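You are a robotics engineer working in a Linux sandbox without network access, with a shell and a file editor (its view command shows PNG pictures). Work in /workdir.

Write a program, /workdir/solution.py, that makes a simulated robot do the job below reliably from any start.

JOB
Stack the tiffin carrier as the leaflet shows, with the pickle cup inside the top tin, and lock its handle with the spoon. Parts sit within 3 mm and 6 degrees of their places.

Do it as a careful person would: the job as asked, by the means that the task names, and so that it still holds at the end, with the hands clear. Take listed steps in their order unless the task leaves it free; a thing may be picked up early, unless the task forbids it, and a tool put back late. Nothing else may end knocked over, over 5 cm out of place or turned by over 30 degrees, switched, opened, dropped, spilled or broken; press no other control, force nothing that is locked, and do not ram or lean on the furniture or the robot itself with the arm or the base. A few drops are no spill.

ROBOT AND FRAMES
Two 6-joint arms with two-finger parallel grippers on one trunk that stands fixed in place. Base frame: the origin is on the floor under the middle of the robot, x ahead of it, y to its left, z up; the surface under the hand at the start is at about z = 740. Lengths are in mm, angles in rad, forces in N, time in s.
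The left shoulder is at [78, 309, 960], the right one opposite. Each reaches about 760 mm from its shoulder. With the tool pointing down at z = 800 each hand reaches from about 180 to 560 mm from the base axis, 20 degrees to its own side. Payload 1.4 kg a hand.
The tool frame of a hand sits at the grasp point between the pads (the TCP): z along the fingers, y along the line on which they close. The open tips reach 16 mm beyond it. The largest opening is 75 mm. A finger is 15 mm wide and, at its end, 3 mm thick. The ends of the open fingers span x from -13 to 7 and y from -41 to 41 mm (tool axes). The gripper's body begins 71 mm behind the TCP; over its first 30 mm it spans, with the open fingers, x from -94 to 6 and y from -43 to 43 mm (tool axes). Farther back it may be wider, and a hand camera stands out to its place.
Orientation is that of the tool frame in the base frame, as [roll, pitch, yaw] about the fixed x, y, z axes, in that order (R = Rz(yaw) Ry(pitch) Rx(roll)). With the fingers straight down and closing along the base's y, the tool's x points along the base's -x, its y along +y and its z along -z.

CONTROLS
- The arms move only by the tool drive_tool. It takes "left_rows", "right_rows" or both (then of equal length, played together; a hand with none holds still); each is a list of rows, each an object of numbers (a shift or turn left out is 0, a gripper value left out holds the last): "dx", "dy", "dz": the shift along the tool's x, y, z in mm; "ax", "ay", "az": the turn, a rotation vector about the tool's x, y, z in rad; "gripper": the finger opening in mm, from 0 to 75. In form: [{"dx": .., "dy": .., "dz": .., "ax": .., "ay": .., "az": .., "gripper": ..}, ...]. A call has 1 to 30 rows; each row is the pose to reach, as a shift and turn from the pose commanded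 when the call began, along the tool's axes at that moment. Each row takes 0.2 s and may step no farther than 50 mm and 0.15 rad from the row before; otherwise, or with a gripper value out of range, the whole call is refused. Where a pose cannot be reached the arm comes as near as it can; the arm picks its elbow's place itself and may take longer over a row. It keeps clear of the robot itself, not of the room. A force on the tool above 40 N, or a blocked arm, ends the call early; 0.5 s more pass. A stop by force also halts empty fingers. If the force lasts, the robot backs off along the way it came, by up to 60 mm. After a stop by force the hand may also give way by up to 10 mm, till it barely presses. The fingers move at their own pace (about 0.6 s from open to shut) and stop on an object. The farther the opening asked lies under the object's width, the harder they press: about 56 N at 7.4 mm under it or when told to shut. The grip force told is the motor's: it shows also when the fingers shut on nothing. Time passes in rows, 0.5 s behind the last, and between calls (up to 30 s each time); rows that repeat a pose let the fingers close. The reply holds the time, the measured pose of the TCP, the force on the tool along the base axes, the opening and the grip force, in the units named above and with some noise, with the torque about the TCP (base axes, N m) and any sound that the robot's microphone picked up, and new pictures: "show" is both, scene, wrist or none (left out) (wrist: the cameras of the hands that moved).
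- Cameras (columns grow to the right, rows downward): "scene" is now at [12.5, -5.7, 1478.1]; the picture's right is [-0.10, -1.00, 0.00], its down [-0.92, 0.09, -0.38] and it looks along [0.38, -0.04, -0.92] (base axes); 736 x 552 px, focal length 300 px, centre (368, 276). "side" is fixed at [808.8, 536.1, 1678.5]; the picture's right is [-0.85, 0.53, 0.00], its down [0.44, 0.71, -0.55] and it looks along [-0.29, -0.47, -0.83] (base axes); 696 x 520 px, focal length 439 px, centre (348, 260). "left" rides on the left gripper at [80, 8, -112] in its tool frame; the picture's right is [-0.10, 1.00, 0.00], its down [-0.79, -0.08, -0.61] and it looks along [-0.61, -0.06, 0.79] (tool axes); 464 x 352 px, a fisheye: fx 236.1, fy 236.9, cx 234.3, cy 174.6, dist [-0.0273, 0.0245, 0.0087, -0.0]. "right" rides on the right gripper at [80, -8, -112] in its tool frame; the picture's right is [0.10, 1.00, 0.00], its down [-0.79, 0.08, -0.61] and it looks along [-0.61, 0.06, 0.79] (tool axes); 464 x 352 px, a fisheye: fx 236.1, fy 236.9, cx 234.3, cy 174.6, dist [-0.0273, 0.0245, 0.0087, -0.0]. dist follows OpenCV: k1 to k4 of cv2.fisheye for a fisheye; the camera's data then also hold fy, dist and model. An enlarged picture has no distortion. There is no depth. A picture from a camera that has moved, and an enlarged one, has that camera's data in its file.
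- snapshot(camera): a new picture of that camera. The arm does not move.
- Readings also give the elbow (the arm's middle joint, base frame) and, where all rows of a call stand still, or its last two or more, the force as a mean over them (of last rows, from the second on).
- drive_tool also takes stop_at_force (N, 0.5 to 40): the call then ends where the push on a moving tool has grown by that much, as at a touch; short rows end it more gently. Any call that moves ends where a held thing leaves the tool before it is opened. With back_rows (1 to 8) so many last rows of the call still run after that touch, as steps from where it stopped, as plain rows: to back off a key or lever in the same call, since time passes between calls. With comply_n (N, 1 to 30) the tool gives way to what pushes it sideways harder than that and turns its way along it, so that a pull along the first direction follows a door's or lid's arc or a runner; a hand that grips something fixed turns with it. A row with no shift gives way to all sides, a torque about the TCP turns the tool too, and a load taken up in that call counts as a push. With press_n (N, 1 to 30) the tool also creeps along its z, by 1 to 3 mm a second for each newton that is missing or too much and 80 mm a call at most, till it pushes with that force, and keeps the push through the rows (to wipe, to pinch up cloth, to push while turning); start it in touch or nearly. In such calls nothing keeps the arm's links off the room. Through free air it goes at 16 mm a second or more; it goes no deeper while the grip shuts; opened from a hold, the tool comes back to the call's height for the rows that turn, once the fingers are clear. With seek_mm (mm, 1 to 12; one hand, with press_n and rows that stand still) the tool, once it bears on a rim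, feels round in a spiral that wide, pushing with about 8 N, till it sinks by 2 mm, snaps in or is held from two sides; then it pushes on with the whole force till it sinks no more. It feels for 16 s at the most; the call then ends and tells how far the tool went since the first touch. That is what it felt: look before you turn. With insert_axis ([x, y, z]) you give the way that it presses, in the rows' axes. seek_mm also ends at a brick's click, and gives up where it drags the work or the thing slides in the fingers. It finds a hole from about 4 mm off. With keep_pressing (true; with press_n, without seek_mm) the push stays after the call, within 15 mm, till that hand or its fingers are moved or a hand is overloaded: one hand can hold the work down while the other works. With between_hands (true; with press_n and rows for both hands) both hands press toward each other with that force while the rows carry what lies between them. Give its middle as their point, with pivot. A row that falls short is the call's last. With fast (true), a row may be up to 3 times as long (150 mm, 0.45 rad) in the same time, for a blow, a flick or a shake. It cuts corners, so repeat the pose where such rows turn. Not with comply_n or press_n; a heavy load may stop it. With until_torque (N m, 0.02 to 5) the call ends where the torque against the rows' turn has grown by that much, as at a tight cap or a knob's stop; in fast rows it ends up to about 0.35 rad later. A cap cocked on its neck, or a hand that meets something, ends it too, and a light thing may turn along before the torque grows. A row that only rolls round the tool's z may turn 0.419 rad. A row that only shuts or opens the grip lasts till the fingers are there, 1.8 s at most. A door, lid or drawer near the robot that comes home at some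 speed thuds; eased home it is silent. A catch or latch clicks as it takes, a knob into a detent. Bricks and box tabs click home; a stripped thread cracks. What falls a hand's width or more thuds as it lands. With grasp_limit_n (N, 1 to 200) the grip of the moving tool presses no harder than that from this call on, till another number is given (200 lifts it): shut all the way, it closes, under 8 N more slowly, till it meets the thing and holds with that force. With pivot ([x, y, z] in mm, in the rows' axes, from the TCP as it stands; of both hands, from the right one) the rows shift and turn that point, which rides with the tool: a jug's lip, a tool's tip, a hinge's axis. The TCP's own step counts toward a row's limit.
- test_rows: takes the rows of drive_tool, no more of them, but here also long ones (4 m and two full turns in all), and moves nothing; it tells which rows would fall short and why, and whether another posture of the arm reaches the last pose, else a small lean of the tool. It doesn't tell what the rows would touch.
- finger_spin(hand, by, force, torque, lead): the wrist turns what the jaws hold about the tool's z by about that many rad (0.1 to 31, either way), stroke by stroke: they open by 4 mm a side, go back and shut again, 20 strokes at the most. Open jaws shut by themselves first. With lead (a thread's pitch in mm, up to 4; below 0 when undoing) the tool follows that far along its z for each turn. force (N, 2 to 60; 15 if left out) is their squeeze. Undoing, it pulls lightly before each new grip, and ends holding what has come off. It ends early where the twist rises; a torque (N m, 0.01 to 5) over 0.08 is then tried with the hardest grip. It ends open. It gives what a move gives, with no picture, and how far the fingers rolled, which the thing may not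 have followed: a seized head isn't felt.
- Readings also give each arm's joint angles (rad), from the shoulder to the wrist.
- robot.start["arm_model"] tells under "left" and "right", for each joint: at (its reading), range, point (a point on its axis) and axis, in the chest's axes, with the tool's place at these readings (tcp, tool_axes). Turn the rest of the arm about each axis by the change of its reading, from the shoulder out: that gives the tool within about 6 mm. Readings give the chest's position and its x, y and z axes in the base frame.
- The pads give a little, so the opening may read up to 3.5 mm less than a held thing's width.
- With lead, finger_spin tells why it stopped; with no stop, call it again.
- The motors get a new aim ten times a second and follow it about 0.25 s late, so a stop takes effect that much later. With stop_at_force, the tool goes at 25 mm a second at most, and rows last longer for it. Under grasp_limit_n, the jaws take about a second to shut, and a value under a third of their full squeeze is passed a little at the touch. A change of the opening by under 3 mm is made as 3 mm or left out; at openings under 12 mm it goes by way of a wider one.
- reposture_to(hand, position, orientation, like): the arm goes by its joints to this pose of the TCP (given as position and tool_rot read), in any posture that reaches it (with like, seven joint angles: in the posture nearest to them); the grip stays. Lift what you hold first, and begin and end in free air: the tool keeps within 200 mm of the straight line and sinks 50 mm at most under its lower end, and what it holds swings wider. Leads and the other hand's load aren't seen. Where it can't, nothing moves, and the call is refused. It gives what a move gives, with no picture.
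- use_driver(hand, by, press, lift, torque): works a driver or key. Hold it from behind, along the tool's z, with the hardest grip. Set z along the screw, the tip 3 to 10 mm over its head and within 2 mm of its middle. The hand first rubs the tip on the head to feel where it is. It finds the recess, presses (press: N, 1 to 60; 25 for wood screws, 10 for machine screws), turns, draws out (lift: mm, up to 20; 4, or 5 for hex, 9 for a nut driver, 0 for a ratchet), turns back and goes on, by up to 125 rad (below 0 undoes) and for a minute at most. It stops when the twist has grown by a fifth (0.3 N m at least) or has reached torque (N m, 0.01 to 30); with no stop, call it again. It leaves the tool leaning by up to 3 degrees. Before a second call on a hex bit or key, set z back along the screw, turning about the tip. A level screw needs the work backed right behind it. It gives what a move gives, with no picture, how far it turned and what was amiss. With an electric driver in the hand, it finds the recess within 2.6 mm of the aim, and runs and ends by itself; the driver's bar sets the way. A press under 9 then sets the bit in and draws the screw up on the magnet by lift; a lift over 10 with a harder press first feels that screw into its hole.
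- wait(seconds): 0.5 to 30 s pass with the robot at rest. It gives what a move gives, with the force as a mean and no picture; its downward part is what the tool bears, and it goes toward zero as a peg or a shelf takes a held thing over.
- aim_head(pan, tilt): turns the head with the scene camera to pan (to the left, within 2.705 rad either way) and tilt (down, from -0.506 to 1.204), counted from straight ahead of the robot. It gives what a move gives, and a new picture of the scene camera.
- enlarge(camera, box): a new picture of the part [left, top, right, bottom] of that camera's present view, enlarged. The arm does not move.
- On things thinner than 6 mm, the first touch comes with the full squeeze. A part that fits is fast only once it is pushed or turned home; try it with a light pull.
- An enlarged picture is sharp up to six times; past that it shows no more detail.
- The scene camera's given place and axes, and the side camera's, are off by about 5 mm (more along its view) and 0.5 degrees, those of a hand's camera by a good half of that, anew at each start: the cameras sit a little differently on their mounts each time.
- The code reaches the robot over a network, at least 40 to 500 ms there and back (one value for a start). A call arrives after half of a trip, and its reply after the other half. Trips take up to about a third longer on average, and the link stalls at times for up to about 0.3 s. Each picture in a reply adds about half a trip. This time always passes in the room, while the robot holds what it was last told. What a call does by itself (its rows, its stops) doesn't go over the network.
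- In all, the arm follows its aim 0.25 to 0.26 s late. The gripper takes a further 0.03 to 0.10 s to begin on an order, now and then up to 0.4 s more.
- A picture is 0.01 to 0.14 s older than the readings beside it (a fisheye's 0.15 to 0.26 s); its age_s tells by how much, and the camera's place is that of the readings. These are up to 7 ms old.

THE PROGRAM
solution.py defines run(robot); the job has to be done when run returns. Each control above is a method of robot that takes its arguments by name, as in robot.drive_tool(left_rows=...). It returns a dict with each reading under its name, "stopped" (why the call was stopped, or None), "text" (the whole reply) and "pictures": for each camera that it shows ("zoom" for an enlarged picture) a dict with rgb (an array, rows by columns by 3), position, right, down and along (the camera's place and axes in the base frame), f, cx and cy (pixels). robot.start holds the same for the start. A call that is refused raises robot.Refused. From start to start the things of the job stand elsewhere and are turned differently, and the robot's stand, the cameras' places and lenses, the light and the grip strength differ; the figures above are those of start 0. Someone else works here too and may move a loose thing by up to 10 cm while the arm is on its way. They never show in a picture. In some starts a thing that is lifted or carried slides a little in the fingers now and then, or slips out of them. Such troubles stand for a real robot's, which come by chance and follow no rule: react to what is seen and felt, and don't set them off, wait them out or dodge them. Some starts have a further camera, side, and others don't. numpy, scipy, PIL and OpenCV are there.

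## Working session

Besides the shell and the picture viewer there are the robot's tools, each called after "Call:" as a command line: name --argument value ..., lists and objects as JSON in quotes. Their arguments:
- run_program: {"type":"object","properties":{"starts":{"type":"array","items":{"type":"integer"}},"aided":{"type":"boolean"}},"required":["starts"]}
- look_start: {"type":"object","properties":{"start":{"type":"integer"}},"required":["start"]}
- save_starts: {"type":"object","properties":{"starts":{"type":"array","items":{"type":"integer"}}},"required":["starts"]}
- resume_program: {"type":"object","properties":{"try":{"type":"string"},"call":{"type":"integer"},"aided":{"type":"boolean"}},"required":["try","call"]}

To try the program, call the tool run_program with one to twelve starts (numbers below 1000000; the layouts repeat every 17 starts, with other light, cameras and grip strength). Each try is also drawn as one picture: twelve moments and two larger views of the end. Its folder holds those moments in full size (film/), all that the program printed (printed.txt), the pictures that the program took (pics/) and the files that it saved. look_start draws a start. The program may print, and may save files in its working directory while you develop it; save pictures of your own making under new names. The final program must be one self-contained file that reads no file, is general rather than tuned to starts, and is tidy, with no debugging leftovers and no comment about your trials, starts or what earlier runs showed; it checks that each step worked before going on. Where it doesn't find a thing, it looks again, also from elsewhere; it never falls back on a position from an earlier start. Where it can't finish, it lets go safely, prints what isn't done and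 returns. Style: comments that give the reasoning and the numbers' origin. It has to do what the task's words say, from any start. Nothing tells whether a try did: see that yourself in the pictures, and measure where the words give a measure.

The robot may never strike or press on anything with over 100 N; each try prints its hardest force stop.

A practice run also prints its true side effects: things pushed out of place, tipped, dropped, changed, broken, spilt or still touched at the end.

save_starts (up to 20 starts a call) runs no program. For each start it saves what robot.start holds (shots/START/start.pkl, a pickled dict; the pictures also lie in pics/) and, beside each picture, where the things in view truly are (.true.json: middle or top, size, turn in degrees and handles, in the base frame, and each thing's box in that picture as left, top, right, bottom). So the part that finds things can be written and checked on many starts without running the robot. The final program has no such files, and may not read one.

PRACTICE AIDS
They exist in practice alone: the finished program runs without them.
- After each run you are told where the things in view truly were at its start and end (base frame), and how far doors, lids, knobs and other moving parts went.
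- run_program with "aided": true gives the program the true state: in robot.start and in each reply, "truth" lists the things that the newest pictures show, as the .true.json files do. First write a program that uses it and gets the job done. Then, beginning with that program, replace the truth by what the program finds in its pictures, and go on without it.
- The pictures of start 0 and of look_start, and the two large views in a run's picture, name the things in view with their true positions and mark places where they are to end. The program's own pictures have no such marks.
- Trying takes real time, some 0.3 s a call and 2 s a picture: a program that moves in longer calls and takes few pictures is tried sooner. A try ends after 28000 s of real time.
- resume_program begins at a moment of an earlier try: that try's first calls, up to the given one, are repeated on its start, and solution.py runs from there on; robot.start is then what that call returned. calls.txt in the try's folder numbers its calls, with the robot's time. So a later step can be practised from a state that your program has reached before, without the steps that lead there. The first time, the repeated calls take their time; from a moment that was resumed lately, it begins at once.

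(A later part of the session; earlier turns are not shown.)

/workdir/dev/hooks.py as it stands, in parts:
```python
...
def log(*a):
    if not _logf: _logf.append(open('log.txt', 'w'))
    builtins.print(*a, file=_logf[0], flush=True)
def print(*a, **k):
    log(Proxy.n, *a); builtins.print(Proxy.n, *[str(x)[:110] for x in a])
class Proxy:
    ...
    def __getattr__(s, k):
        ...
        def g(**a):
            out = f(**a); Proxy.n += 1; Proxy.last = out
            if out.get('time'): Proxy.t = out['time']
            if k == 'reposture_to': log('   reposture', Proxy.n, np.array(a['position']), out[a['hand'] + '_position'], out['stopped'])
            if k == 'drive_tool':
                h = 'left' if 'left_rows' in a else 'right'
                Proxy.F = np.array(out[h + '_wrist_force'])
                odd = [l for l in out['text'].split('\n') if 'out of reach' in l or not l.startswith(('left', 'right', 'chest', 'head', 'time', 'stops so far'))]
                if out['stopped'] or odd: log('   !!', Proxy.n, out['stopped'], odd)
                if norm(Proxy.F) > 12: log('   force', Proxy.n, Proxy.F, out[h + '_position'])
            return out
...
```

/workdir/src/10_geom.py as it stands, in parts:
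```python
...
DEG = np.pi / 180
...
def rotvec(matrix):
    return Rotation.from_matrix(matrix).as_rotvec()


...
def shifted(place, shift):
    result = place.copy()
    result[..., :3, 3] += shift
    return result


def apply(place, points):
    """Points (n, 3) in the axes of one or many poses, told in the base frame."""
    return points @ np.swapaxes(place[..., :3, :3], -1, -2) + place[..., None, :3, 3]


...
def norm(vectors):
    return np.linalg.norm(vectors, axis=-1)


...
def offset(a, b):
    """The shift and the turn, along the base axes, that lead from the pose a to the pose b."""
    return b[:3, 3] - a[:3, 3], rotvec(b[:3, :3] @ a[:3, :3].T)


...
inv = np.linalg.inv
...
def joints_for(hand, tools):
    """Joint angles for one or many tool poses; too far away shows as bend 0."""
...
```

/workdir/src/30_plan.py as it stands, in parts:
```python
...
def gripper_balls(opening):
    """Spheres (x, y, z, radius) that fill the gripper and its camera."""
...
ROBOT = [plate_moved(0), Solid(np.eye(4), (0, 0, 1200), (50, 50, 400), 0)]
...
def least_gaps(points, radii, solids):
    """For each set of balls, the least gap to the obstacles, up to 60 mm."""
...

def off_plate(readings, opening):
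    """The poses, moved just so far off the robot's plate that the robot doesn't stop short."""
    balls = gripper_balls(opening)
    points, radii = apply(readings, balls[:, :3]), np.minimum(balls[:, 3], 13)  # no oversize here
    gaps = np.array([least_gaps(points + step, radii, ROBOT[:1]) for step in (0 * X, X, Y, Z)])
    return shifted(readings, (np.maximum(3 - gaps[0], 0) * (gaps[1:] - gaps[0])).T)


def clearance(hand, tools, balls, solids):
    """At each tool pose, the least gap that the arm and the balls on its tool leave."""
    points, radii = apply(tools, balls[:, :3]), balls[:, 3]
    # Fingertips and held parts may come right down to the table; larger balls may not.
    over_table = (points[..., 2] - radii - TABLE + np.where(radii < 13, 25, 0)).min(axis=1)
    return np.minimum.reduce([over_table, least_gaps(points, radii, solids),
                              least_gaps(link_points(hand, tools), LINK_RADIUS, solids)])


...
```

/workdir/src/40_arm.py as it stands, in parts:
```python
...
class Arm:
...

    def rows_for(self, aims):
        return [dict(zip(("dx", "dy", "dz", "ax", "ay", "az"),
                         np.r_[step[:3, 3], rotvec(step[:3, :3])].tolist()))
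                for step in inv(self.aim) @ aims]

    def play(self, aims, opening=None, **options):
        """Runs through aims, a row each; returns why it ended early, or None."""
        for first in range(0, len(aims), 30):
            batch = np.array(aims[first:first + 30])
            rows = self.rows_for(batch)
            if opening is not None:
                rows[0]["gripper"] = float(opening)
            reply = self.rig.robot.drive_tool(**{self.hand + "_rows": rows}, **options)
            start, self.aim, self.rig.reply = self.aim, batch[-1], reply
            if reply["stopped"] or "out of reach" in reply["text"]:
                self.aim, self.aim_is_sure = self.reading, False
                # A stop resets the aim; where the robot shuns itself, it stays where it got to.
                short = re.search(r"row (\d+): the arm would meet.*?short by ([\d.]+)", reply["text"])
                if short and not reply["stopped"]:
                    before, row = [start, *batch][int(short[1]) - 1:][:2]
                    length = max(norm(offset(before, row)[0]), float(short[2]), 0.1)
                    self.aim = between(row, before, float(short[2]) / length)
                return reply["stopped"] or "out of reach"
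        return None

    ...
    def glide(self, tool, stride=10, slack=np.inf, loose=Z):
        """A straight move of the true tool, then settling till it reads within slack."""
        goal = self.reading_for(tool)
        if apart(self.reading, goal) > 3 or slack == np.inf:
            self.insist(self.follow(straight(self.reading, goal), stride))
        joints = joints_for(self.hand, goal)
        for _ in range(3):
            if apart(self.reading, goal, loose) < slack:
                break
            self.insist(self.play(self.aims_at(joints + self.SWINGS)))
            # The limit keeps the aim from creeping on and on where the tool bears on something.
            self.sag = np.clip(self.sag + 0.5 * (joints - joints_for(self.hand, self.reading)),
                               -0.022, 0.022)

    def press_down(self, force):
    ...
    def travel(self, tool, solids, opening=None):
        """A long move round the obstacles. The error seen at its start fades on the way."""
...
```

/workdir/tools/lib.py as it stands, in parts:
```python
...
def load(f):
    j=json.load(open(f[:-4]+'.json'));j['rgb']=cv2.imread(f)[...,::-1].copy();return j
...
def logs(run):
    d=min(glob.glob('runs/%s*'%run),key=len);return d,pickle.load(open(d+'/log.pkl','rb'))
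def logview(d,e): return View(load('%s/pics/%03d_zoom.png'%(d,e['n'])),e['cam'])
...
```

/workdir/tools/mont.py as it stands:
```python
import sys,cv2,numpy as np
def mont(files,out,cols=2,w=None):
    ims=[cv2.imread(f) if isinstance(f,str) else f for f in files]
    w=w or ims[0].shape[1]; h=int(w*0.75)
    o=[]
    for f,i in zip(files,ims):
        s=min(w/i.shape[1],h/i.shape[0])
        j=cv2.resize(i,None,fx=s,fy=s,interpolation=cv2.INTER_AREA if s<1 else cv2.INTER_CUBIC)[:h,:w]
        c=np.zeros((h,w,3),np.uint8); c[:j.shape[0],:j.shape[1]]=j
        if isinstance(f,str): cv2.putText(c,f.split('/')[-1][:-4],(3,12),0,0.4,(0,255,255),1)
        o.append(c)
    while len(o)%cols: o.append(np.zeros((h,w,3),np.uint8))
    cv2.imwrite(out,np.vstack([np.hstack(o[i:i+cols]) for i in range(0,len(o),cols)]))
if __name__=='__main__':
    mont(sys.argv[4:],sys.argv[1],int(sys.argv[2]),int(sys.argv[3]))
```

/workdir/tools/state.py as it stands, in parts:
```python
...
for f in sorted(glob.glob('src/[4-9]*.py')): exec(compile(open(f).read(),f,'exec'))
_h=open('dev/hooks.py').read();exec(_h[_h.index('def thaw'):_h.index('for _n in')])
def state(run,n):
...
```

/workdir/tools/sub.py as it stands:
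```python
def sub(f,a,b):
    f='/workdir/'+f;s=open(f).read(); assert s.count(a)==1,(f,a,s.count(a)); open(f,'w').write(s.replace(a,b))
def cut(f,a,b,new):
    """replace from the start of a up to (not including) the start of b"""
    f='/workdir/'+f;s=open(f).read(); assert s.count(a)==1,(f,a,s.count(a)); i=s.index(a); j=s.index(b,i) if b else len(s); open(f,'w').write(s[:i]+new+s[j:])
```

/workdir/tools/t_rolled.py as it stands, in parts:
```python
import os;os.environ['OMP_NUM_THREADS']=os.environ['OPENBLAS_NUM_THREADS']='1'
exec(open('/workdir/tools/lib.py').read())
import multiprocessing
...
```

```bash
cd /workdir && awk '/TAKE 616/,/TAKE 743/' runs/049_start144/log.txt | grep -v examine | cut -c1-200 | head -130
```

```text
TAKE 616 t=1157 spoon right [190.6 200.5 761. ] -> [346.9 -68.6 899.4] lean 30 cost 4.3 [-30.  -37.5]
      play 617 3 last [ 213.9 -427.7  989.7] aim [ 213.9 -427.7  989.7] reading [ 214.4 -428.2  989.3] turn [0.  0.1 0.1] None
   grip 617 15 -> 14.9 shift [-0. -0. -0.] skew [-0. -0. -0.] sag [ 0.5  0.5  0.8 -0.5 -1.2  0.1] F [ 1.4 -0.5  0.8]
      play 618 25 last [213.4 158.9 817.2] aim [213.4 158.9 817.2] reading [213.7 156.6 821.1] turn [0.1 0.2 0.1] None
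 619 sight_part spoon on table 0.96/0.58 [172.7 222.7 771.9] t16.5 y-90 d[-17.9  22.2  10.9] r[ 2.7 -1.3  1.3] F[-3 -4  1] T 179 208 761 y-90 t15
      play 620 8 last [181.9 164.7 796.6] aim [181.9 164.7 796.6] reading [182.3 164.2 795.1] turn [-0.3  0.2  0.1] None
      play 621 9 last [183.6 165.8 798.6] aim [183.6 165.8 798.6] reading [182.1 164.4 796.6] turn [-0.4  0.4  0. ] None
      play 622 9 last [184.3 166.5 799.7] aim [184.3 166.5 799.7] reading [183.8 164.6 796.4] turn [-0.3  0.2  0.1] None
      play 623 9 last [184.3 167.1 800.9] aim [184.3 167.1 800.9] reading [183.  165.6 797.6] turn [-0.4  0.2  0.1] None
 624 sight_part spoon on table 0.95/0.95 [190.  201.7 762.3] t14.8 y-92 d[-0.6  1.2  1.3] r[ 0.1  0.1 -0.2] F[-2 -2  1] T 179 208 761 y-90 t15
      play 625 9 last [183.9 168.4 802.7] aim [183.9 168.4 802.7] reading [183.1 166.3 799.5] turn [-0.5  0.1  0. ] None
 626 sight_part spoon on table 0.95/0.95 [190.3 200.7 760.8] t14.9 y-91 d[-0.2  0.2 -0.2] r[0.1 0.1 0.1] F[0 1 0] T 179 208 761 y-90 t15
626 Trying again: the robot's plate is in the way
      play 627 2 last [184.  168.1 802.4] aim [184.  168.1 802.4] reading [183.1 166.4 799.6] turn [-0.4  0.2  0. ] None
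      play 628 9 last [184.7 169.8 852.9] aim [184.7 169.8 852.9] reading [184.  165.8 842.6] turn [-1.   0.4  0. ] None
   !! 629 None ["right hand out of reach, approached as far as the arm can: row 2 (row 2: the arm would meet the robot's body; short by 18.0 mm and 0.0 rad)"]
      play 629 26 last [ 214.3 -427.9  990.8] aim [180.9 148.5 863.5] reading [179.3 149.9 860.5] turn [-0.2  0.1 -0.2] out of reach
[[ 183.8  162.4  848.5]
 [ 178.4  136.4  876.6]
 [ 171.6  110.6  904.7]
 [ 164.4   85.1  933. ]
 [ 156.6   59.8  961.3]
 [ 149.7   38.1  991.9]
 [ 175.3   19.   987.7]
 [ 206.3   -4.   986.1]
 [ 234.2  -30.5  984.7]
 [ 258.3  -59.6  983.6]
 [ 278.2  -90.5  982.7]
 [ 293.9 -122.8  982. ]
 [ 305.2 -155.9  981.5]
 [ 312.3 -189.1  981.3]
 [ 315.3 -222.   981.4]
 [ 314.4 -253.9  981.6]
 [ 309.8 -284.4  982.1]
 [ 301.8 -313.1  982.8]
 [ 290.8 -339.6  983.7]
 [ 277.2 -363.5  984.9]
 [ 261.7 -384.9  986.6]
 [ 245.6 -404.2  989.9]
 [ 227.4 -420.   992.4]
 [ 216.7 -427.1  993.4]
 [ 214.3 -427.9  990.8]
 [ 214.3 -427.9  990.8]]
629 Trying again: the right arm was stopped: out of reach
      play 630 8 last [180.2 151.7 912.2] aim [180.2 151.7 912.2] reading [179.5 149.8 903.7] turn [-1.1  0.5  0.1] None
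   reposture 631 [179.8 150.4 905.2] [179.0, 149.5, 903.6] None
      play 632 24 last [ 214.1 -427.8  990.4] aim [ 214.1 -427.8  990.4] reading [ 214.5 -426.9  988.9] turn [0.2 0.1 0.7] None
 634 spoon_in_posts spoon  0.27/0.25 [334.  -28.6 898.3] t15.1 y-94 d[-15.5  -6.   -0. ] r[ 0.  -0.  -0.4] F[0 1 0] T 179 208 761 y-90 t15
 634 spoon_in_posts spoon  0.27/0.25 [334.4 -28.6 898.3] t0.1 y-94 d[-15.2  -5.9  -0. ] r[ 0.   0.  -0.4] F[0 1 0] T 179 208 761 y-90 t15
 634 spoon_in_posts spoon  0.26/0.24 [334.7 -28.6 898.3] t14.9 y-94 d[-14.9  -5.9  -0. ] r[ 0.   0.  -0.4] F[0 1 0] T 179 208 761 y-90 t15
 634 spoon_in_posts spoon  0.24/0.21 [357.4 -30.1 898.3] t15.0 y-94 d[ 9.3 16.5 -0. ] r[-0.  -0.  -0.4] F[0 1 0] T 179 208 761 y-90 t15
 634 spoon_in_posts spoon  0.27/0.25 [334.4 -28.6 898.3] t0.1 y-94 d[-13.8  18.   -0. ] r[ 0.  -0.  -0.4] F[0 1 0] T 179 208 761 y-90 t15
 634 spoon_in_posts spoon  0.26/0.24 [334.7 -28.6 898.3] t14.9 y-94 d[-13.5  18.   -0. ] r[ 0.   0.  -0.4] F[0 1 0] T 179 208 761 y-90 t15
 634 spoon_in_posts spoon  0.19/0.17 [356.3 -43.9 898.5] t22.1 y-82 d[ 9.1 19.6  0. ] r[ 2.3 -3.6  9.9] F[0 1 0] T 179 208 761 y-90 t15
 634 spoon_in_posts spoon  0.23/0.21 [333.7 -38.7 898.5] t16.8 y-84 d[-13.5  24.8   0. ] r[-0.3 -2.9  8.1] F[0 1 0] T 179 208 761 y-90 t15
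 634 spoon_in_posts spoon  0.20/0.19 [333.5 -46.3 898.5] t22.6 y-85 d[-13.7  17.2   0. ] r[-2.1 -2.2  7.3] F[0 1 0] T 179 208 761 y-90 t15
 634 spoon_in_posts spoon  0.20/0.18 [336.  -54.9 891.8] t22.3 y-83 d[-9.9 30.5  0. ] r[ 2.3 -3.2  9.5] F[0 1 0] T 179 208 761 y-90 t15
 634 spoon_in_posts spoon  0.19/0.18 [336.5 -52.6 891.8] t16.5 y-85 d[-9.4 32.9  0. ] r[-1.1 -4.8  7.1] F[0 1 0] T 179 208 761 y-90 t15
 634 spoon_in_posts spoon  0.19/0.18 [336.7 -53.6 891.8] t24.6 y-85 d[-9.2 31.9  0. ] r[-1.7 -4.5  6.8] F[0 1 0] T 179 208 761 y-90 t15
 634 spoon_in_posts spoon  0.18/0.16 [331.5 -46.2 897.4] t27.8 y-77 d[-15.8  16.4  -0. ] r[ 2.  -8.5 11.6] F[0 1 0] T 179 208 761 y-90 t15
 634 spoon_in_posts spoon  0.15/0.13 [332.  -77.3 897.4] t26.1 y-79 d[-15.2 -14.6   0. ] r[-0.5 -7.  11. ] F[0 1 0] T 179 208 761 y-90 t15
 634 spoon_in_posts spoon  0.20/0.18 [357.2 -44.8 897.5] t30.8 y-80 d[ 9.9 17.9  0. ] r[-3.2 -6.5 10.6] F[0 1 0] T 179 208 761 y-90 t15
 634 spoon_in_posts spoon  0.15/0.13 [360.7 -71.6 887.4] t25.4 y-78 d[14.7 11.7  0. ] r[ -0.  -10.5  10. ] F[0 1 0] T 179 208 761 y-90 t15
 634 spoon_in_posts spoon  0.17/0.15 [337.9 -69.4 887.4] t24.5 y-80 d[-8.1 13.9  0.1] r[-1.9 -6.1 10.7] F[0 1 0] T 179 208 761 y-90 t15
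 634 spoon_in_posts spoon  0.18/0.17 [338.8 -59.  887.4] t31.7 y-80 d[-7.2 24.3  0. ] r[-2.7 -7.1  9.7] F[0 1 0] T 179 208 761 y-90 t15
 634 spoon_in_posts spoon  0.28/0.26 [333.3 -28.6 898.3] t45.0 y-94 d[-16.2  -6.   -0. ] r[-0.  -0.  -0.4] F[0 1 0] T 179 208 761 y-90 t15
 634 spoon_in_posts spoon  0.26/0.24 [335.2 -28.6 898.3] t44.9 y-94 d[-14.3  -6.   -0. ] r[ 0.   0.  -0.4] F[0 1 0] T 179 208 761 y-90 t15
 634 spoon_in_posts spoon  0.24/0.21 [357.2 -30.1 898.3] t45.0 y-94 d[ 9.1 16.5 -0. ] r[-0.  -0.  -0.4] F[0 1 0] T 179 208 761 y-90 t15
 634 spoon_in_posts spoon  0.26/0.24 [335.2 -28.6 898.3] t44.9 y-94 d[-13.  18.  -0.] r[ 0.   0.  -0.4] F[0 1 0] T 179 208 761 y-90 t15
 634 spoon_in_posts spoon  0.12/0.11 [330.2 -39.2 898.5] t47.5 y-88 d[-16.9  24.3   0. ] r[ 5.2 -1.9  5.1] F[0 1 0] T 179 208 761 y-90 t15
 634 spoon_in_posts spoon  0.22/0.21 [334.5 -37.3 898.5] t47.6 y-87 d[-12.6  26.2   0. ] r[-5.5 -1.5  5.6] F[0 1 0] T 179 208 761 y-90 t15
 634 spoon_in_posts spoon  0.13/0.12 [339.6  -7.4 891.8] t50.5 y-88 d[-6.3 78.  -0. ] r[5.3 1.4 5.7] F[0 1 0] T 179 208 761 y-90 t15
 634 spoon_in_posts spoon  0.20/0.18 [360.7 -49.9 891.8] t46.8 y-88 d[14.9 35.5  0. ] r[-6.9 -0.9  5.3] F[0 1 0] T 179 208 761 y-90 t15
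 634 spoon_in_posts spoon  0.14/0.12 [355.3 -63.1 897.5] t38.9 y-80 d[ 8.  -0.4  0. ] r[ -2.4 -11.7   8.1] F[0 1 0] T 179 208 761 y-90 t15
 634 spoon_in_posts spoon  0.21/0.19 [357.3 -49.2 897.5] t51.2 y-83 d[10.1 13.5  0.1] r[-8.4 -4.   8.5] F[0 1 0] T 179 208 761 y-90 t15
 634 spoon_in_posts spoon  0.13/0.11 [359.5 -84.3 887.4] t39.0 y-80 d[13.5 -1.   0. ] r[ -2.4 -11.6   8. ] F[0 1 0] T 179 208 761 y-90 t15
 634 spoon_in_posts spoon  0.18/0.17 [339.3 -57.5 887.4] t53.9 y-83 d[-6.7 25.8  0. ] r[-6.2 -6.1  8.3] F[0 1 0] T 179 208 761 y-90 t15
 634 spoon_in_posts spoon  0.18/0.16 [330.6 -38.1 898.3] t75.0 y-92 d[-19.  -15.5   0. ] r[-0. -0.  1.] F[0 1 0] T 179 208 761 y-90 t15
 634 spoon_in_posts spoon  0.26/0.24 [335.5 -28.6 898.3] t74.9 y-94 d[-14.  -6.  -0.] r[ 0.   0.  -0.4] F[0 1 0] T 179 208 761 y-90 t15
 634 spoon_in_posts spoon  0.04/0.04 [346.7 -45.2 898.3] t75.1 y-93 d[-1.4  1.4 -0. ] r[ 0.  0. -0.] F[0 1 0] T 179 208 761 y-90 t15
 634 spoon_in_posts spoon  0.26/0.24 [335.5 -28.6 898.3] t74.9 y-94 d[-12.6  18.   -0. ] r[ 0.   0.  -0.4] F[0 1 0] T 179 208 761 y-90 t15
 634 spoon_in_posts spoon  0.15/0.14 [331.2 -24.5 898.5] t74.3 y-92 d[-16.  39.   0.] r[-10.5  -0.4   1.2] F[0 1 0] T 179 208 761 y-90 t15
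 634 spoon_in_posts spoon  0.20/0.18 [334.3 -45.8 898.5] t75.9 y-90 d[-12.9  17.7   0. ] r[-9.9 -0.6  3.3] F[0 1 0] T 179 208 761 y-90 t15
 634 spoon_in_posts spoon  0.25/0.23 [335.4 -49.6 891.8] t70.8 y-86 d[-10.5  35.8   0. ] r[-4.  -4.7  5.6] F[0 1 0] T 179 208 761 y-90 t15
 634 spoon_in_posts spoon  0.20/0.18 [361.4 -50.2 891.8] t76.9 y-88 d[15.5 35.3  0. ] r[-7.9 -1.6  4.5] F[0 1 0] T 179 208 761 y-90 t15
 634 spoon_in_posts spoon  0.11/0.10 [328.3 -52.4 897.4] t71.6 y-88 d[-18.9  10.2   0. ] r[-6.1 -4.2  3. ] F[0 1 0] T 179 208 761 y-90 t15
 634 spoon_in_posts spoon  0.08/0.07 [327.4 -51.7 897.4] t76.4 y-95 d[-19.8  10.9  -0. ] r[ 4.9  0.3 -1.3] F[0 1 0] T 179 208 761 y-90 t15
 634 spoon_in_posts spoon  0.05/0.05 [318.9 -73.6 887.4] t76.6 y-94 d[-27.1   9.7   0. ] r[ 0.2 -0.  -1. ] F[0 1 0] T 179 208 761 y-90 t15
 634 spoon_in_posts spoon  0.13/0.11 [361.1 -84.6 887.4] t87.7 y-80 d[15.1 -1.3  0. ] r[ -2.4 -11.6   8. ] F[0 1 0] T 179 208 761 y-90 t15
      play 640 3 last [ 214.1 -427.8  990.4] aim [ 214.1 -427.8  990.4] reading [ 214.2 -427.4  988.8] turn [0.2 0.1 0.4] None
   grip 640 75 -> 74.8 shift [ 0. -0. -0.] skew [-0.  0. -0.] sag [-0.  -1.  -1.   0.  -0.  -0.2] F [-0.8  1.  -1.4]
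      play 641 15 last [255.1 -39.9 985.2] aim [255.1 -39.9 985.2] reading [256.5 -42.5 985.3] turn [ 0.2 -0.3 -0.1] None
 642 sight_part handle 0.73/0.47 [349.4   8.8 891.1] t0.8 y-92 d[-1.8  8.3  2.3] r[0.4 0.8 1.5] F[-3 -2 -2] T 351 0 889 y-94 t0
      play 645 14 last [ 214.  -427.7  990.1] aim [ 214.  -427.7  990.1] reading [ 216.2 -428.4  990.1] turn [-0.   0.3  0. ] None
TAKE 645 t=1218 spoon right [184.5 209.2 761. ] -> [346.9 -68.6 899.5] lean 20 cost 5.5 [-30.  -37.5]
      play 646 3 last [ 214.  -427.7  990.1] aim [ 214.  -427.7  990.1] reading [ 215.1 -428.4  990.1] turn [0.1 0.1 0. ] None
   grip 646 15 -> 15.3 shift [-0. -0. -0.] skew [-0. -0. -0.] sag [-0.  -0.3 -0.2  0.  -0.  -0. ] F [ 0.7 -0.1  0.5]
      play 647 25 last [207.3 173.7 817.5] aim [207.3 173.7 817.5] reading [209.5 172.9 821.4] turn [ 0.7 -0.2  0.3] None
 648 sight_part spoon on table 0.95/0.59 [171.4 222.2 770.8] t16.2 y-89 d[-13.2  13.1   9.8] r[ 2.3 -1.   1.3] F[-3 -6  1] T 179 208 761 y-90 t15
      play 649 8 last [181.7 196.1 794. ] aim [181.7 196.1 794. ] reading [183.4 195.5 798.5] turn [ 0.3  0.1 -0.1] None
 650 sight_part spoon on table 0.93/0.93 [182.8 210.5 762.9] t15.1 y-91 d[-1.8  1.3  1.9] r[ 0.4 -0.1 -0.2] F[ 0 -1  0] T 179 208 761 y-90 t15
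      play 651 5 last [181.5 198.8 803. ] aim [181.5 198.8 803. ] reading [182.3 195.9 796.7] turn [-0.7  0.3  0.1] None
      play 652 9 last [181.5 198.3 800.6] aim [181.5 198.3 800.6] reading [182.1 196.3 799.1] turn [-0.3  0.1 -0.1] None
      play 653 9 last [181.5 199.2 801.3] aim [181.5 199.2 801.3] reading [182.9 198.4 800.1] turn [-0.  -0.  -0.2] None
 654 sight_part spoon on table 0.94/0.94 [185.3 209.1 761.2] t15.2 y-91 d[ 0.7 -0.1  0.2] r[ 0.  -0.2 -0.1] F[0 2 1] T 179 208 761 y-90 t15
      play 655 6 last [178.3 197.  778.1] aim [178.3 197.  778.1] reading [180.6 199.  785.9] turn [ 1.  -0.2  0. ] None
      play 656 9 last [177.7 199.2 782.3] aim [177.7 199.2 782.3] reading [179.5 198.2 779.4] turn [-0.   0.1 -0.2] None
   !! 657 None ["right hand out of reach, approached as far as the arm can: row 5 (row 5: the arm would meet the robot's body; short by 5.0 mm and 0.017 rad)"]
      play 657 9 last [172.3 199.1 779.8] aim [177.8 198.9 784.9] reading [178.6 197.7 780.6] turn [-0.3  0.1 -0. ] out of reach
[[177.  199.6 779.8]
 [180.2 198.6 790.8]
 [176.9 199.5 784.5]
 [178.5 198.8 786.2]
 [175.5 199.4 780.5]
 [179.6 198.9 788.1]
 [177.6 199.3 783.2]
 [173.2 199.  781.7]
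 [172.3 199.1 779.8]]
657 Trying again: the right arm was stopped: out of reach
      play 658 6 last [181.4 201.2 808.5] aim [181.4 201.2 808.5] reading [180.1 196.6 797.3] turn [-1.3  0.1 -0.3] None
      play 659 8 last [181.4 198.9 850.5] aim [181.4 198.9 850.5] reading [180.5 195.4 839.8] turn [-1.2  0.5 -0.1] None
   reposture 660 [181.5 196.1 842.5] [180.6, 195.4, 842.4] None
      play 661 27 last [ 213.5 -426.1  990.4] aim [ 213.5 -426.1  990.4] reading [ 214.2 -425.2  990.6] turn [0.4 0.2 0.5] None
 663 spoon_in_posts spoon  0.27/0.25 [334.  -28.7 898.3] t15.0 y-93 d[-15.5  -6.1  -0. ] r[ 0.6 -0.1 -0. ] F[ 2 -1  1] T 180 208 761 y-91 t15
 663 spoon_in_posts spoon  0.27/0.25 [334.4 -28.6 898.3] t1.4 y-94 d[-15.2  -6.   -0. ] r[ 0.  -1.4 -0.3] F[ 2 -1  1] T 180 208 761 y-91 t15
 663 spoon_in_posts spoon  0.26/0.25 [334.6 -28.6 898.3] t14.9 y-94 d[-14.9  -5.9  -0. ] r[ 0.   0.  -0.4] F[ 2 -1  1] T 180 208 761 y-91 t15
 663 spoon_in_posts spoon  0.25/0.22 [357.3 -28.9 898.3] t15.1 y-94 d[ 9.2 17.7 -0. ] r[ 0.   0.  -0.5] F[ 2 -1  1] T 180 208 761 y-91 t15
 663 spoon_in_posts spoon  0.27/0.25 [334.3 -28.6 898.3] t0.1 y-94 d[-13.8  18.   -0. ] r[ 0.   0.  -0.4] F[ 2 -1  1] T 180 208 761 y-91 t15
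 663 spoon_in_posts spoon  0.26/0.25 [334.6 -28.6 898.3] t14.9 y-94 d[-13.5  18.   -0. ] r[ 0.   0.  -0.4] F[ 2 -1  1] T 180 208 761 y-91 t15
 663 spoon_in_posts spoon  0.19/0.17 [355.8 -50.  898.6] t20.9 y-83 d[ 8.7 13.5  0. ] r[ 1.3 -4.3  9.2] F[ 2 -1  1] T 180 208 761 y-91 t15
```

```bash
cd /workdir
cat tools/sub.py; python3 - <<'E'
exec(open('/workdir/tools/sub.py').read())
import os; os.chdir('/workdir')
cut('src/30_plan.py','def off_plate','def clearance','''def off_plate(readings, opening, margin=3):
    """The poses, moved just so far off the robot's plate that they leave this margin."""
    balls = gripper_balls(opening)
    radii = np.minimum(balls[:, 3], 13)  # no oversize here
    for _ in range(3):  # freeing one ball may bring another nearer
        points = apply(readings, balls[:, :3])
        gaps = np.array([least_gaps(points + step, radii, ROBOT[:1]) for step in (0 * X, X, Y, Z)])
        readings = shifted(readings, (np.maximum(margin - gaps[0], 0) * (gaps[1:] - gaps[0])).T)
    return readings


''')
E
grep -n -A12 "def off_plate" src/30_plan.py
```

```text
def sub(f,a,b):
    f='/workdir/'+f;s=open(f).read(); assert s.count(a)==1,(f,a,s.count(a)); open(f,'w').write(s.replace(a,b))
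def cut(f,a,b,new):
    """replace from the start of a up to (not including) the start of b"""
    f='/workdir/'+f;s=open(f).read(); assert s.count(a)==1,(f,a,s.count(a)); i=s.index(a); j=s.index(b,i) if b else len(s); open(f,'w').write(s[:i]+new+s[j:])
153:def off_plate(readings, opening, margin=3):
154-    """The poses, moved just so far off the robot's plate that they leave this margin."""
155-    balls = gripper_balls(opening)
156-    radii = np.minimum(balls[:, 3], 13)  # no oversize here
157-    for _ in range(3):  # freeing one ball may bring another nearer
158-        points = apply(readings, balls[:, :3])
159-        gaps = np.array([least_gaps(points + step, radii, ROBOT[:1]) for step in (0 * X, X, Y, Z)])
160-        readings = shifted(readings, (np.maximum(margin - gaps[0], 0) * (gaps[1:] - gaps[0])).T)
161-    return readings
162-
163-
164-def clearance(hand, tools, balls, solids):
165-    """At each tool pose, the least gap that the arm and the balls on its tool leave."""
```

```bash
cd /workdir && python3 - <<'E'
exec(open('/workdir/tools/sub.py').read())
f='src/40_arm.py'
cut(f,'    def rows_for','    def play','''    def rows_for(self, aims):
        return [dict(zip(("dx", "dy", "dz", "ax", "ay", "az"),
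                         np.r_[step[:3, 3], rotvec(step[:3, :3])].tolist()))
                for step in inv(self.aim) @ aims]

    def past_plate(self, aims):
        """The aims, moved farther off the robot's plate if its own check wouldn't pass them."""
        choices = [aims] + [off_plate(aims, self.opening, margin) for margin in (4.5, 6, 8, 12)]
        for choice in [] if np.allclose(aims, choices[-1]) else choices:
            reply = self.rig.robot.test_rows(**{self.hand + "_rows": self.rows_for(choice)})
            if "would meet" not in reply["text"]:
                return choice
        return aims

''')
sub(f,"batch = np.array(aims[first:first + 30])","batch = self.past_plate(np.array(aims[first:first + 30]))")
sub(f,'''            # The limit keeps the aim from creeping on and on where the tool bears on something.
            self.sag = np.clip(self.sag + 0.5 * (joints - joints_for(self.hand, self.reading)),
                               -0.022, 0.022)
''','''            # The limit keeps the aim from creeping on and on where the tool bears on something.
            aimed, reached = joints_for(self.hand, np.array([self.aim, self.reading])) - joints
            self.sag = np.clip(aimed - 0.5 * reached, -0.022, 0.022)
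''')
sub('dev/hooks.py',"            if k == 'reposture_to':","            if k == 'test_rows': log('   test', Proxy.n, out['text'][:150].replace('\\n', ' | '))\n            if k == 'reposture_to':")
sub('dev/hooks.py',"out = f(**a); Proxy.n += 1; Proxy.last = out","out = f(**a); Proxy.n += 1; Proxy.last = out if k != 'test_rows' else Proxy.last")
E
grep -c test_rows runs/042_start76/calls.txt; head -5 runs/042_start76/log.txt | cut -c1-250; grep -v "^[0-9]* -\?[0-9]* -\?[0-9]* [0-9]* -" runs/042_start76/log.txt | head -5 | cut -c1-250
echo; grep -v spoon_in_posts runs/048_start142/log.txt | awk '/TAKE 5[0-9][0-9]/{p=1} p' | grep -v "examine" | cut -c1-190 | head -90
```

```text
139
   grip 4 15 -> 15.4 shift [0. 0. 0.] skew [0. 0. 0.] sag [0. 0. 0. 0. 0. 0.] F [-0.5  0.2  0.5]
   grip 5 15 -> 15.4 shift [0. 0. 0.] skew [0. 0. 0.] sag [0. 0. 0. 0. 0. 0.] F [ 0.5 -0.1  0.9]
15 210 -90 750 -22.5 30 191.0 -3.9
15 210 -90 750 -30 30 181.0 -2.6
15 210 -90 750 -37.5 30 172.0 -0.0
   grip 4 15 -> 15.4 shift [0. 0. 0.] skew [0. 0. 0.] sag [0. 0. 0. 0. 0. 0.] F [-0.5  0.2  0.5]
   grip 5 15 -> 15.4 shift [0. 0. 0.] skew [0. 0. 0.] sag [0. 0. 0. 0. 0. 0.] F [ 0.5 -0.1  0.9]
15 210 830 -45 30 right hand would fall short: row 1, 3 (row 1: the arm can't take that pose from this posture; short by 6.0 mm and 0.035 rad; no clear posture reaches the last pose from here)
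15 -50 750 -60 10 right hand would fall short: row 1, 2, 3 (row 1: joint 4 at its end (1 is at the shoulder); short by 17.0 mm and 0.279 rad; no clear posture reaches the last pose from here)
15 -50 761 -60 10 right hand would fall short: row 1, 2, 3 (row 1: joint 4 at its end (1 is at the shoulder); short by 20.0 mm and 0.384 rad; no clear posture reaches the last pose from here)

TAKE 510 t=947 spoon right [196.5   1.9 761. ] -> [366.9 -98.7 899. ] lean 10 cost 5.8 [-30.  -37.5]
   grip 511 15 -> 15.2 shift [-0.  0.  0.] skew [ 0. -0. -0.] sag [ 0.  -3.5 -0.9 -0.3  0.2 -0.5] F [ 0.8 -1.   0.5]
 513 sight_part spoon on table 0.95/0.95 [197.   -4.9 764.4] t12.8 y-104 d[ 0.5 -6.8  3.4] r[-1.2  2.8  1.3] F[-1 -1  0] T 196 1 761 y-105 t15
 515 sight_part spoon on table 0.96/0.96 [195.8   2.6 761.1] t15.2 y-106 d[-0.7  0.7  0.1] r[ 0.  -0.2 -0. ] F[-1 -2  1] T 196 1 761 y-105 t15
 517 sight_part spoon on table 0.93/0.93 [196.5   2.  760.8] t15.3 y-106 d[-0.1  0.1 -0.2] r[-0.1 -0.3  0. ] F[0 0 1] T 196 1 761 y-105 t15
   grip 518 0 -> 3.5 shift [-2.9  4.5 -3.2] skew [ 1.3 -2.3 -1.3] sag [ 0.  -1.8 -0.5 -0.1  0.1 -0.2] F [-1.7 -1.4  1.7]
DROPPED 522 spoon [214.8   1.6 789.4]
522 Trying again: the right arm was stopped: practice drop of spoon from 49
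   grip 523 15 -> 14.8 shift [-2.9  4.5 -3.2] skew [ 1.3 -2.3 -1.3] sag [ 0.  -1.8 -0.5 -0.1  0.1 -0.2] F [2.3 0.7 0.1]
TAKE 529 t=980 spoon right [214.6   2.4 761. ] -> [366.8 -98.7 899.1] lean 10 cost 3.4 [-22.5 -30. ]
 531 sight_part spoon on table 0.96/0.96 [214.5  -4.1 767.6] t12.9 y-104 d[-0.2 -6.5  6.6] r[-1.6  2.7  1.2] F[ 0 -2  0] T 213 2 765 y-105 t15
 533 sight_part spoon on table 0.95/0.95 [214.3   2.7 761.4] t14.8 y-105 d[-0.4  0.3  0.4] r[0.2 0.1 0.1] F[-2 -2  1] T 213 2 765 y-105 t15
 537 sight_part spoon on table 0.92/0.92 [215.    2.7 761.1] t14.8 y-105 d[0.4 0.3 0.1] r[ 0.2  0.2 -0.2] F[ 1  2 -1] T 213 2 765 y-105 t15
   grip 538 0 -> 3.5 shift [-3.1  4.5 -7.3] skew [ 1.2 -3.  -1.1] sag [ 1.  -3.4 -0.9 -0.5  0.6 -2.3] F [ 0.9  1.4 -0.2]
     in hand off [-0.2  0.   0.2] [0. 0. 0.]
 543 sight_part handle 0.74/0.74 [362.7 -21.2 878.4] t4.4 y-94 d[ -9.3   8.8 -10.1] r[ 1.3  4.2 -0.1] F[-2  1 -1] T 371 -32 888 y87 t0
 545 sight_part handle 0.77/0.77 [372.3 -28.6 889.7] t0.3 y-93 d[0.3 1.4 1.2] r[-0.   0.3  0.2] F[-3  0 -2] T 371 -32 888 y87 t0
     in hand off [-0.2  0.   0.2] [0. 0. 0.]
 546 watch      spoon  0.85/0.63 [ 356.6 -243.4  906. ] t26.4 y-95 d[-0.2  2.6  1.3] r[-0.3 -4.2 -1.8] F[-3  0 -2] T 357 -245 904 y-95 t32
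     in hand off [-0.2  0.   0.2] [0. 0. 0.]
 548 watch      spoon  0.90/0.68 [ 359.9 -213.3  904. ] t27.0 y-93 d[-0.1  0.5  1.4] r[ 0.3 -4.7  0.2] F[-2 -1 -2] T 362 -216 899 y-93 t29
 549 stereo     spoon  0.81/0.62 [ 361.7 -215.1  900.8] t31.0 y-93 d[ 1.8 -1.8 -3.2] r[-0.1 -4.  -0. ] F[-2 -1 -2] T 362 -216 899 y-93 t29
       tip [65.6  1.8  4.4] bowl [244.5   2.8   1.7] rot [31.1  0.9  0.1] shown 105
 549 watch      frame  0.80/0.54 [370.9 -29.8 740.4] t0.1 y-94 d[-0.1  0.   0. ] r[0. 0. 0.] F[-2 -1 -2] T 371 -31 740 y86 t0
 553 watch      spoon  0.96/0.85 [ 358.1 -205.8  903.5] t22.3 y-93 d[-1.4  2.3  1.1] r[-0.4 -0.   0.1] F[-2  0 -1] T 359 -208 899 y-93 t21
 554 stereo     spoon  0.90/0.70 [ 359.6 -207.2  901. ] t22.3 y-93 d[ 1.5 -1.4 -2.5] r[ 0.2 -0.   0.1] F[-2  0 -1] T 359 -208 899 y-93 t21
       tip [57.8 -0.7  2.4] bowl [236.8   0.2   3.5] rot [22.4 -0.3  0.3] shown 100
 554 watch      frame  0.84/0.56 [371.  -29.8 740.4] t0.1 y-94 d[ 0.1 -0.1  0. ] r[0. 0. 0.] F[-2  0 -1] T 371 -31 740 y86 t0
 556 watch      spoon  0.95/0.83 [ 359.  -207.8  904.7] t22.4 y-94 d[-0.8  0.9  1.6] r[-0.5  0.  -0.4] F[-5 -1 -2] T 360 -210 901 y-93 t21
 557 stereo     spoon  0.87/0.69 [ 359.4 -208.4  904. ] t22.4 y-94 d[ 0.4 -0.6 -0.8] r[ 0.4 -0.   0.2] F[-5 -1 -2] T 360 -210 901 y-93 t21
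       tip [59.  -0.3  5.8] bowl [238.   -0.7   6.3] rot [22.5 -0.2 -0.1] shown 105
 557 watch      frame  0.80/0.54 [370.9 -29.8 740.4] t0.1 y-94 d[-0.  0.  0.] r[ 0.  0. -0.] F[-5 -1 -2] T 371 -31 740 y86 t0
 560 watch      spoon  0.95/0.83 [ 359.7 -194.9  902.6] t22.5 y-94 d[-0.9  1.1  1.2] r[-0.2 -0.1 -0.1] F[-2  0 -1] T 361 -197 899 y-93 t21
 561 stereo     spoon  0.91/0.67 [ 360.3 -195.5  901.5] t22.5 y-94 d[ 0.7 -0.6 -1.1] r[ 0.1 -0.   0.1] F[-2  0 -1] T 361 -197 899 y-93 t21
       tip [46.  -0.3  3.6] bowl [225.   -0.5   3.6] rot [22.6 -0.  -0.1] shown 90
 561 watch      frame  0.83/0.56 [370.9 -29.8 740.4] t0.1 y-94 d[-0.  0.  0.] r[-0.  0.  0.] F[-2  0 -1] T 371 -31 740 y86 t0
 564 watch      spoon  0.94/0.83 [ 360.5 -192.9  899.9] t22.6 y-94 d[-0.4  0.5  1. ] r[-0.1 -0.2 -0.2] F[2 1 0] T 361 -195 896 y-93 t22
 565 stereo     spoon  0.91/0.67 [ 361.1 -193.5  898.8] t22.6 y-94 d[ 0.6 -0.6 -1.1] r[ 0.2 -0.   0.1] F[2 1 0] T 361 -195 896 y-93 t22
       tip [44.   0.3  0.8] bowl [223.    0.3   0.9] rot [22.7 -0.   0. ] shown 85
 565 watch      frame  0.86/0.57 [370.9 -29.8 740.4] t0.1 y-94 d[ 0. -0.  0.] r[ 0.   0.  -0.1] F[2 1 0] T 371 -31 740 y86 t0
 568 watch      spoon  0.95/0.81 [ 360.7 -181.6  900.4] t22.8 y-94 d[-0.6  1.3  1. ] r[-0.4 -0.3 -0.2] F[-2 -2 -1] T 361 -183 897 y-93 t22
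 569 stereo     spoon  0.92/0.62 [ 360.8 -181.7  900.2] t22.8 y-94 d[ 0.1 -0.2 -0.2] r[ 0.1 -0.   0.1] F[-2 -2 -1] T 361 -183 897 y-93 t22
       tip [32.2 -0.3  2. ] bowl [211.2  -1.    2.6] rot [22.8 -0.2 -0.2] shown 75
 569 watch      frame  0.84/0.56 [371.  -29.8 740.4] t0.1 y-94 d[0. 0. 0.] r[0.  0.  0.1] F[-2 -2 -1] T 371 -31 740 y86 t0
 572 watch      spoon  0.95/0.81 [ 362.5 -163.1  899.6] t23.0 y-94 d[-0.4  0.2  0.4] r[ 0.  -0.5  0.1] F[0 0 0] T 363 -165 896 y-93 t22
 573 stereo     spoon  0.93/0.60 [ 362.9 -163.4  898.9] t23.0 y-94 d[ 0.4 -0.2 -0.7] r[-0.1  0.  -0.1] F[0 0 0] T 363 -165 896 y-93 t22
       tip [13.8  0.4  0.8] bowl [192.8  -0.1   1.1] rot [23.1 -0.1 -0.1] shown 60
     in hand off [-0.2  0.   0.2] [0. 0. 0.]
 574 watch      spoon  0.96/0.79 [ 361.8 -162.9  900.7] t24.1 y-93 d[-1.1  0.4  1.5] r[ 0.4 -1.7  0.4] F[0 0 0] T 363 -165 896 y-93 t22
 575 stereo     spoon  0.93/0.60 [ 363.  -163.4  898.8] t24.7 y-94 d[ 1.2 -0.5 -1.9] r[-0.6 -0.5 -0.3] F[0 0 0] T 363 -165 896 y-93 t22
       tip [13.9  0.4  0.7] bowl [192.9   0.    0.9] rot [24.8 -0.1 -0.1] shown 55
575 Trying again: the spoon isn't seen in the hand
     in hand off [-0.2  0.   0.2] [0. 0. 0.]
 577 watch      spoon  0.88/0.61 [ 356.9 -246.2  906.3] t31.7 y-93 d[-1.2 -0.6  2.5] r[ 0.4 -0.2  0.1] F[ 3  2 -1] T 358 -248 902 y-93 t32
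     in hand off [-0.2  0.   0.2] [0. 0. 0.]
 579 watch      spoon  0.97/0.80 [ 359.1 -215.4  905. ] t24.2 y-93 d[-0.8 -0.3  1.2] r[ 0.5 -1.4  0.5] F[-3  0 -1] T 362 -218 898 y-93 t23
 580 stereo     spoon  0.90/0.71 [ 361.8 -217.3  900.4] t25.3 y-93 d[ 2.7 -1.9 -4.6] r[-0.7 -1.1 -0.4] F[-3  0 -1] T 362 -218 898 y-93 t23
       tip [67.7  1.7  2.7] bowl [246.7   3.    2.3] rot [25.4  0.2  0.4] shown 110
580 Trying again: the spoon isn't seen in the hand
     in hand off [-0.2  0.   0.2] [0. 0. 0.]
 582 watch      spoon  0.93/0.78 [ 356.7 -246.7  905.1] t23.3 y-93 d[-0.9  0.8  0.9] r[ 0.4 -0.9  0.7] F[ 3  0 -1] T 360 -250 898 y-93 t23
582 Trying again: the spoon isn't seen in the hand
   grip 589 15 -> 14.4 shift [-3.1  4.5 -7.3] skew [ 1.2 -3.  -1.1] sag [-0.2 -4.3 -0.8  1.2 -0.  -0.7] F [-0.9 -1.2  1.4]
TAKE 597 t=1103 spoon right [215.4   2.  761. ] -> [366.8 -98.7 899.2] lean 20 cost 3.5 [-22.5 -30. ]
 599 sight_part spoon on table 0.97/0.97 [215.3  -3.9 765.2] t13.0 y-104 d[-0.2 -6.   4.2] r[-1.5  2.6  1.2] F[-2 -3  1] T 214 1 765 y-105 t15
 601 sight_part spoon on table 0.95/0.95 [214.7   2.8 761.1] t14.9 y-105 d[-0.7  0.8  0.1] r[0.1 0.1 0. ] F[-2 -2  1] T 214 1 765 y-105 t15
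 603 sight_part spoon on table 0.94/0.94 [215.2   2.4 760.8] t14.8 y-105 d[-0.3  0.4 -0.2] r[ 0.2  0.2 -0. ] F[ 0 -2  2] T 214 1 765 y-105 t15
   grip 604 0 -> 3.1 shift [-2.3  3.3 -4.7] skew [ 1.2 -2.9 -1.2] sag [-0.1 -1.1 -0.2  0.3 -0.  -0.2] F [-0.1 -0.7  1.7]
     in hand off [-1.1  0.   0.6] [0. 0. 0.]
 609 sight_part handle 0.73/0.73 [364.2 -20.7 878.1] t4.7 y-94 d[ -7.8   9.3 -10.5] r[ 1.6  4.5 -0.2] F[-1  1 -1] T 371 -32 888 y87 t0
 611 sight_part handle 0.78/0.78 [372.4 -28.6 889.5] t0.1 y-93 d[0.5 1.4 0.9] r[-0.1  0.   0.2] F[-3  0 -2] T 371 -32 888 y87 t0
     in hand off [-1.1  0.   0.6] [0. 0. 0.]
 612 watch      spoon  0.89/0.59 [ 357.5 -246.3  904.7] t24.6 y-95 d[0.6 0.2 0.9] r[-0.4 -2.6 -1.7] F[-3  0 -2] T 358 -248 903 y-95 t35
     in hand off [-1.1  0.   0.6] [0. 0. 0.]
 614 watch      spoon  0.89/0.61 [ 357.8 -213.3  903.1] t24.6 y-93 d[-0.4  1.4  0.8] r[ 0.1 -2.4  0.2] F[-3  0 -1] T 359 -215 900 y-93 t33
 615 stereo     spoon  0.83/0.64 [ 358.9 -214.7  901.4] t30.3 y-93 d[ 1.  -1.4 -1.6] r[-0.  -5.7  0.1] F[-3  0 -1] T 359 -215 900 y-93 t33
       tip [65.3 -1.5  4.3] bowl [244.3   0.2   2.7] rot [30.4  0.6  0.4] shown 110
 615 watch      frame  0.80/0.54 [370.9 -29.8 740.5] t0.1 y-94 d[-0. -0.  0.] r[-0.  0. -0.] F[-3  0 -1] T 371 -31 740 y86 t0
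 617 watch      spoon  0.93/0.74 [ 359.5 -206.9  902.9] t23.2 y-94 d[-0.5  1.9  0.6] r[-0.6 -0.6 -0.2] F[-4  0 -1] T 361 -209 899 y-93 t26
 618 stereo     spoon  0.86/0.63 [ 360.9 -208.2  900.6] t23.2 y-93 d[ 1.3 -1.4 -2.4] r[ 0.5 -0.   0.2] F[-4  0 -1] T 361 -209 899 y-93 t26
       tip [58.7  0.7  2. ] bowl [237.7   1.5   3. ] rot [23.3 -0.3  0.3] shown 105
 618 watch      frame  0.79/0.53 [370.9 -29.8 740.5] t0.1 y-94 d[ 0. -0.  0.] r[0. 0. 0.] F[-4  0 -1] T 371 -31 740 y86 t0
 621 watch      spoon  0.94/0.77 [ 358.5 -206.9  903.8] t23.1 y-94 d[-1.1  1.9  1.4] r[-1.  -0.7 -0.2] F[-2  0 -1] T 359 -209 901 y-93 t25
 622 stereo     spoon  0.86/0.64 [ 359.5 -208.3  902.2] t23.1 y-93 d[ 1.  -1.4 -1.7] r[ 0.9 -0.1  0.4] F[-2  0 -1] T 359 -209 901 y-93 t25
       tip [58.8 -0.8  3.9] bowl [237.8   0.1   4.3] rot [23.2 -0.1  0.3] shown 110
 622 watch      frame  0.81/0.54 [370.9 -29.8 740.5] t0.1 y-94 d[-0.  0.  0.] r[0. 0. 0.] F[-2  0 -1] T 371 -31 740 y86 t0
 626 watch      spoon  0.93/0.76 [ 360.5 -195.2  904.1] t23.2 y-94 d[-1.   1.7  1.6] r[-1.  -0.6 -0.4] F[-2  0 -1] T 361 -197 901 y-93 t24
 627 stereo     spoon  0.88/0.63 [ 361.  -196.1  903.2] t23.2 y-94 d[ 0.5 -0.9 -0.9] r[ 0.7 -0.1  0.4] F[-2  0 -1] T 361 -197 901 y-93 t24
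       tip [46.6  0.7  4.9] bowl [225.6   0.1   5.4] rot [23.3 -0.2 -0.1] shown 95
 627 watch      frame  0.79/0.53 [370.9 -29.8 740.5] t0.1 y-94 d[ 0. -0.  0.] r[ 0.  0. -0.] F[-2  0 -1] T 371 -31 740 y86 t0
```

```bash
cd /workdir; cat > tools/t_skew.py <<'E'
exec(open('/workdir/tools/lib.py').read())
import collections
M=collections.defaultdict(list)
for d in sorted(glob.glob('runs/04[3-8]*')):
    try: L=[e for e in pickle.load(open(d+'/log.pkl','rb')) if e['who']=='seen']
    except Exception: continue
    m=collections.defaultdict(list)
    for e in L:
        s,k=offset(e['reading'],e['tool']); m[e['load']].append([norm(s[:2]),abs(s[2]),norm(k)/DEG])
    for k,v in m.items(): M[k].append((*np.max(v,axis=0),d[5:]))
for k,v in M.items():
    print(k)
    for i,n in enumerate(('xy','z','skew')):
        print('  ',n,'median %.1f'%np.median([x[i] for x in v]),' '.join('%s:%.0f'%(x[3].replace('_start','/'),x[i]) for x in sorted(v,key=lambda x:-x[i])[:7]))
E
python3 tools/t_skew.py
```

```text
None
   xy median 16.4 045/115:74 044/110:70 048/135:65 043/86:59 044/106:59 043/95:56 043/78:54
   z median 11.8 043/81:28 044/110:24 045/117:18 044/100:18 048/134:18 043/83:17 044/107:17
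   skew median 5.8 043/83:29 048/134:24 044/110:23 048/143:22 048/138:21 048/137:20 043/93:19
handle
   xy median 7.9 044/100:18 045/117:17 046/132:17 046/122:17 043/83:17 048/141:16 045/108:13
   z median 4.0 048/141:9 046/122:9 046/124:8 048/134:8 044/100:8 043/72:7 046/125:7
   skew median 3.0 048/141:8 044/107:7 046/124:7 048/142:7 045/107:6 043/91:6 046/125:5
frame
   xy median 7.8 048/137:30 045/117:16 046/122:16 045/120:15 043/86:15 046/132:14 044/100:14
   z median 4.0 044/100:12 044/103:10 048/134:9 043/86:9 045/120:8 046/122:8 045/117:8
   skew median 3.2 048/137:19 046/122:9 043/86:7 048/139:6 044/103:6 045/120:5 043/78:5
tin
   xy median 11.4 043/83:23 044/100:23 044/106:22 048/137:21 044/108:21 048/141:20 045/108:19
   z median 6.0 048/139:13 046/122:11 044/106:11 046/123:11 044/103:11 045/120:10 043/89:10
   skew median 4.5 046/122:9 043/86:9 048/141:8 046/131:8 048/143:8 048/139:8 048/137:8
lid
   xy median 10.7 044/106:20 044/100:20 046/122:20 043/83:19 045/117:19 048/141:19 048/137:19
   z median 4.4 046/124:10 048/134:10 048/141:9 045/117:9 044/100:9 043/83:8 048/136:8
   skew median 3.3 048/141:6 044/106:6 043/89:6 046/123:5 044/102:5 046/124:5 044/100:5
cup
   xy median 9.8 044/106:21 048/137:20 044/100:19 046/122:18 043/72:18 046/132:17 045/120:16
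   z median 3.6 044/106:8 045/117:8 044/103:7 046/124:7 045/120:6 048/134:6 043/83:6
   skew median 3.9 044/103:6 045/120:6 048/137:6 046/124:6 044/106:6 043/86:5 043/89:5
spoon
   xy median 8.8 048/141:17 044/108:16 045/117:16 044/100:15 046/130:14 045/108:13 046/132:13
   z median 4.5 046/124:10 048/140:10 045/117:9 044/100:9 043/72:8 048/136:8 048/141:8
   skew median 8.3 048/142:17 046/124:14 045/111:14 045/115:14 048/141:12 045/110:12 046/122:11
```

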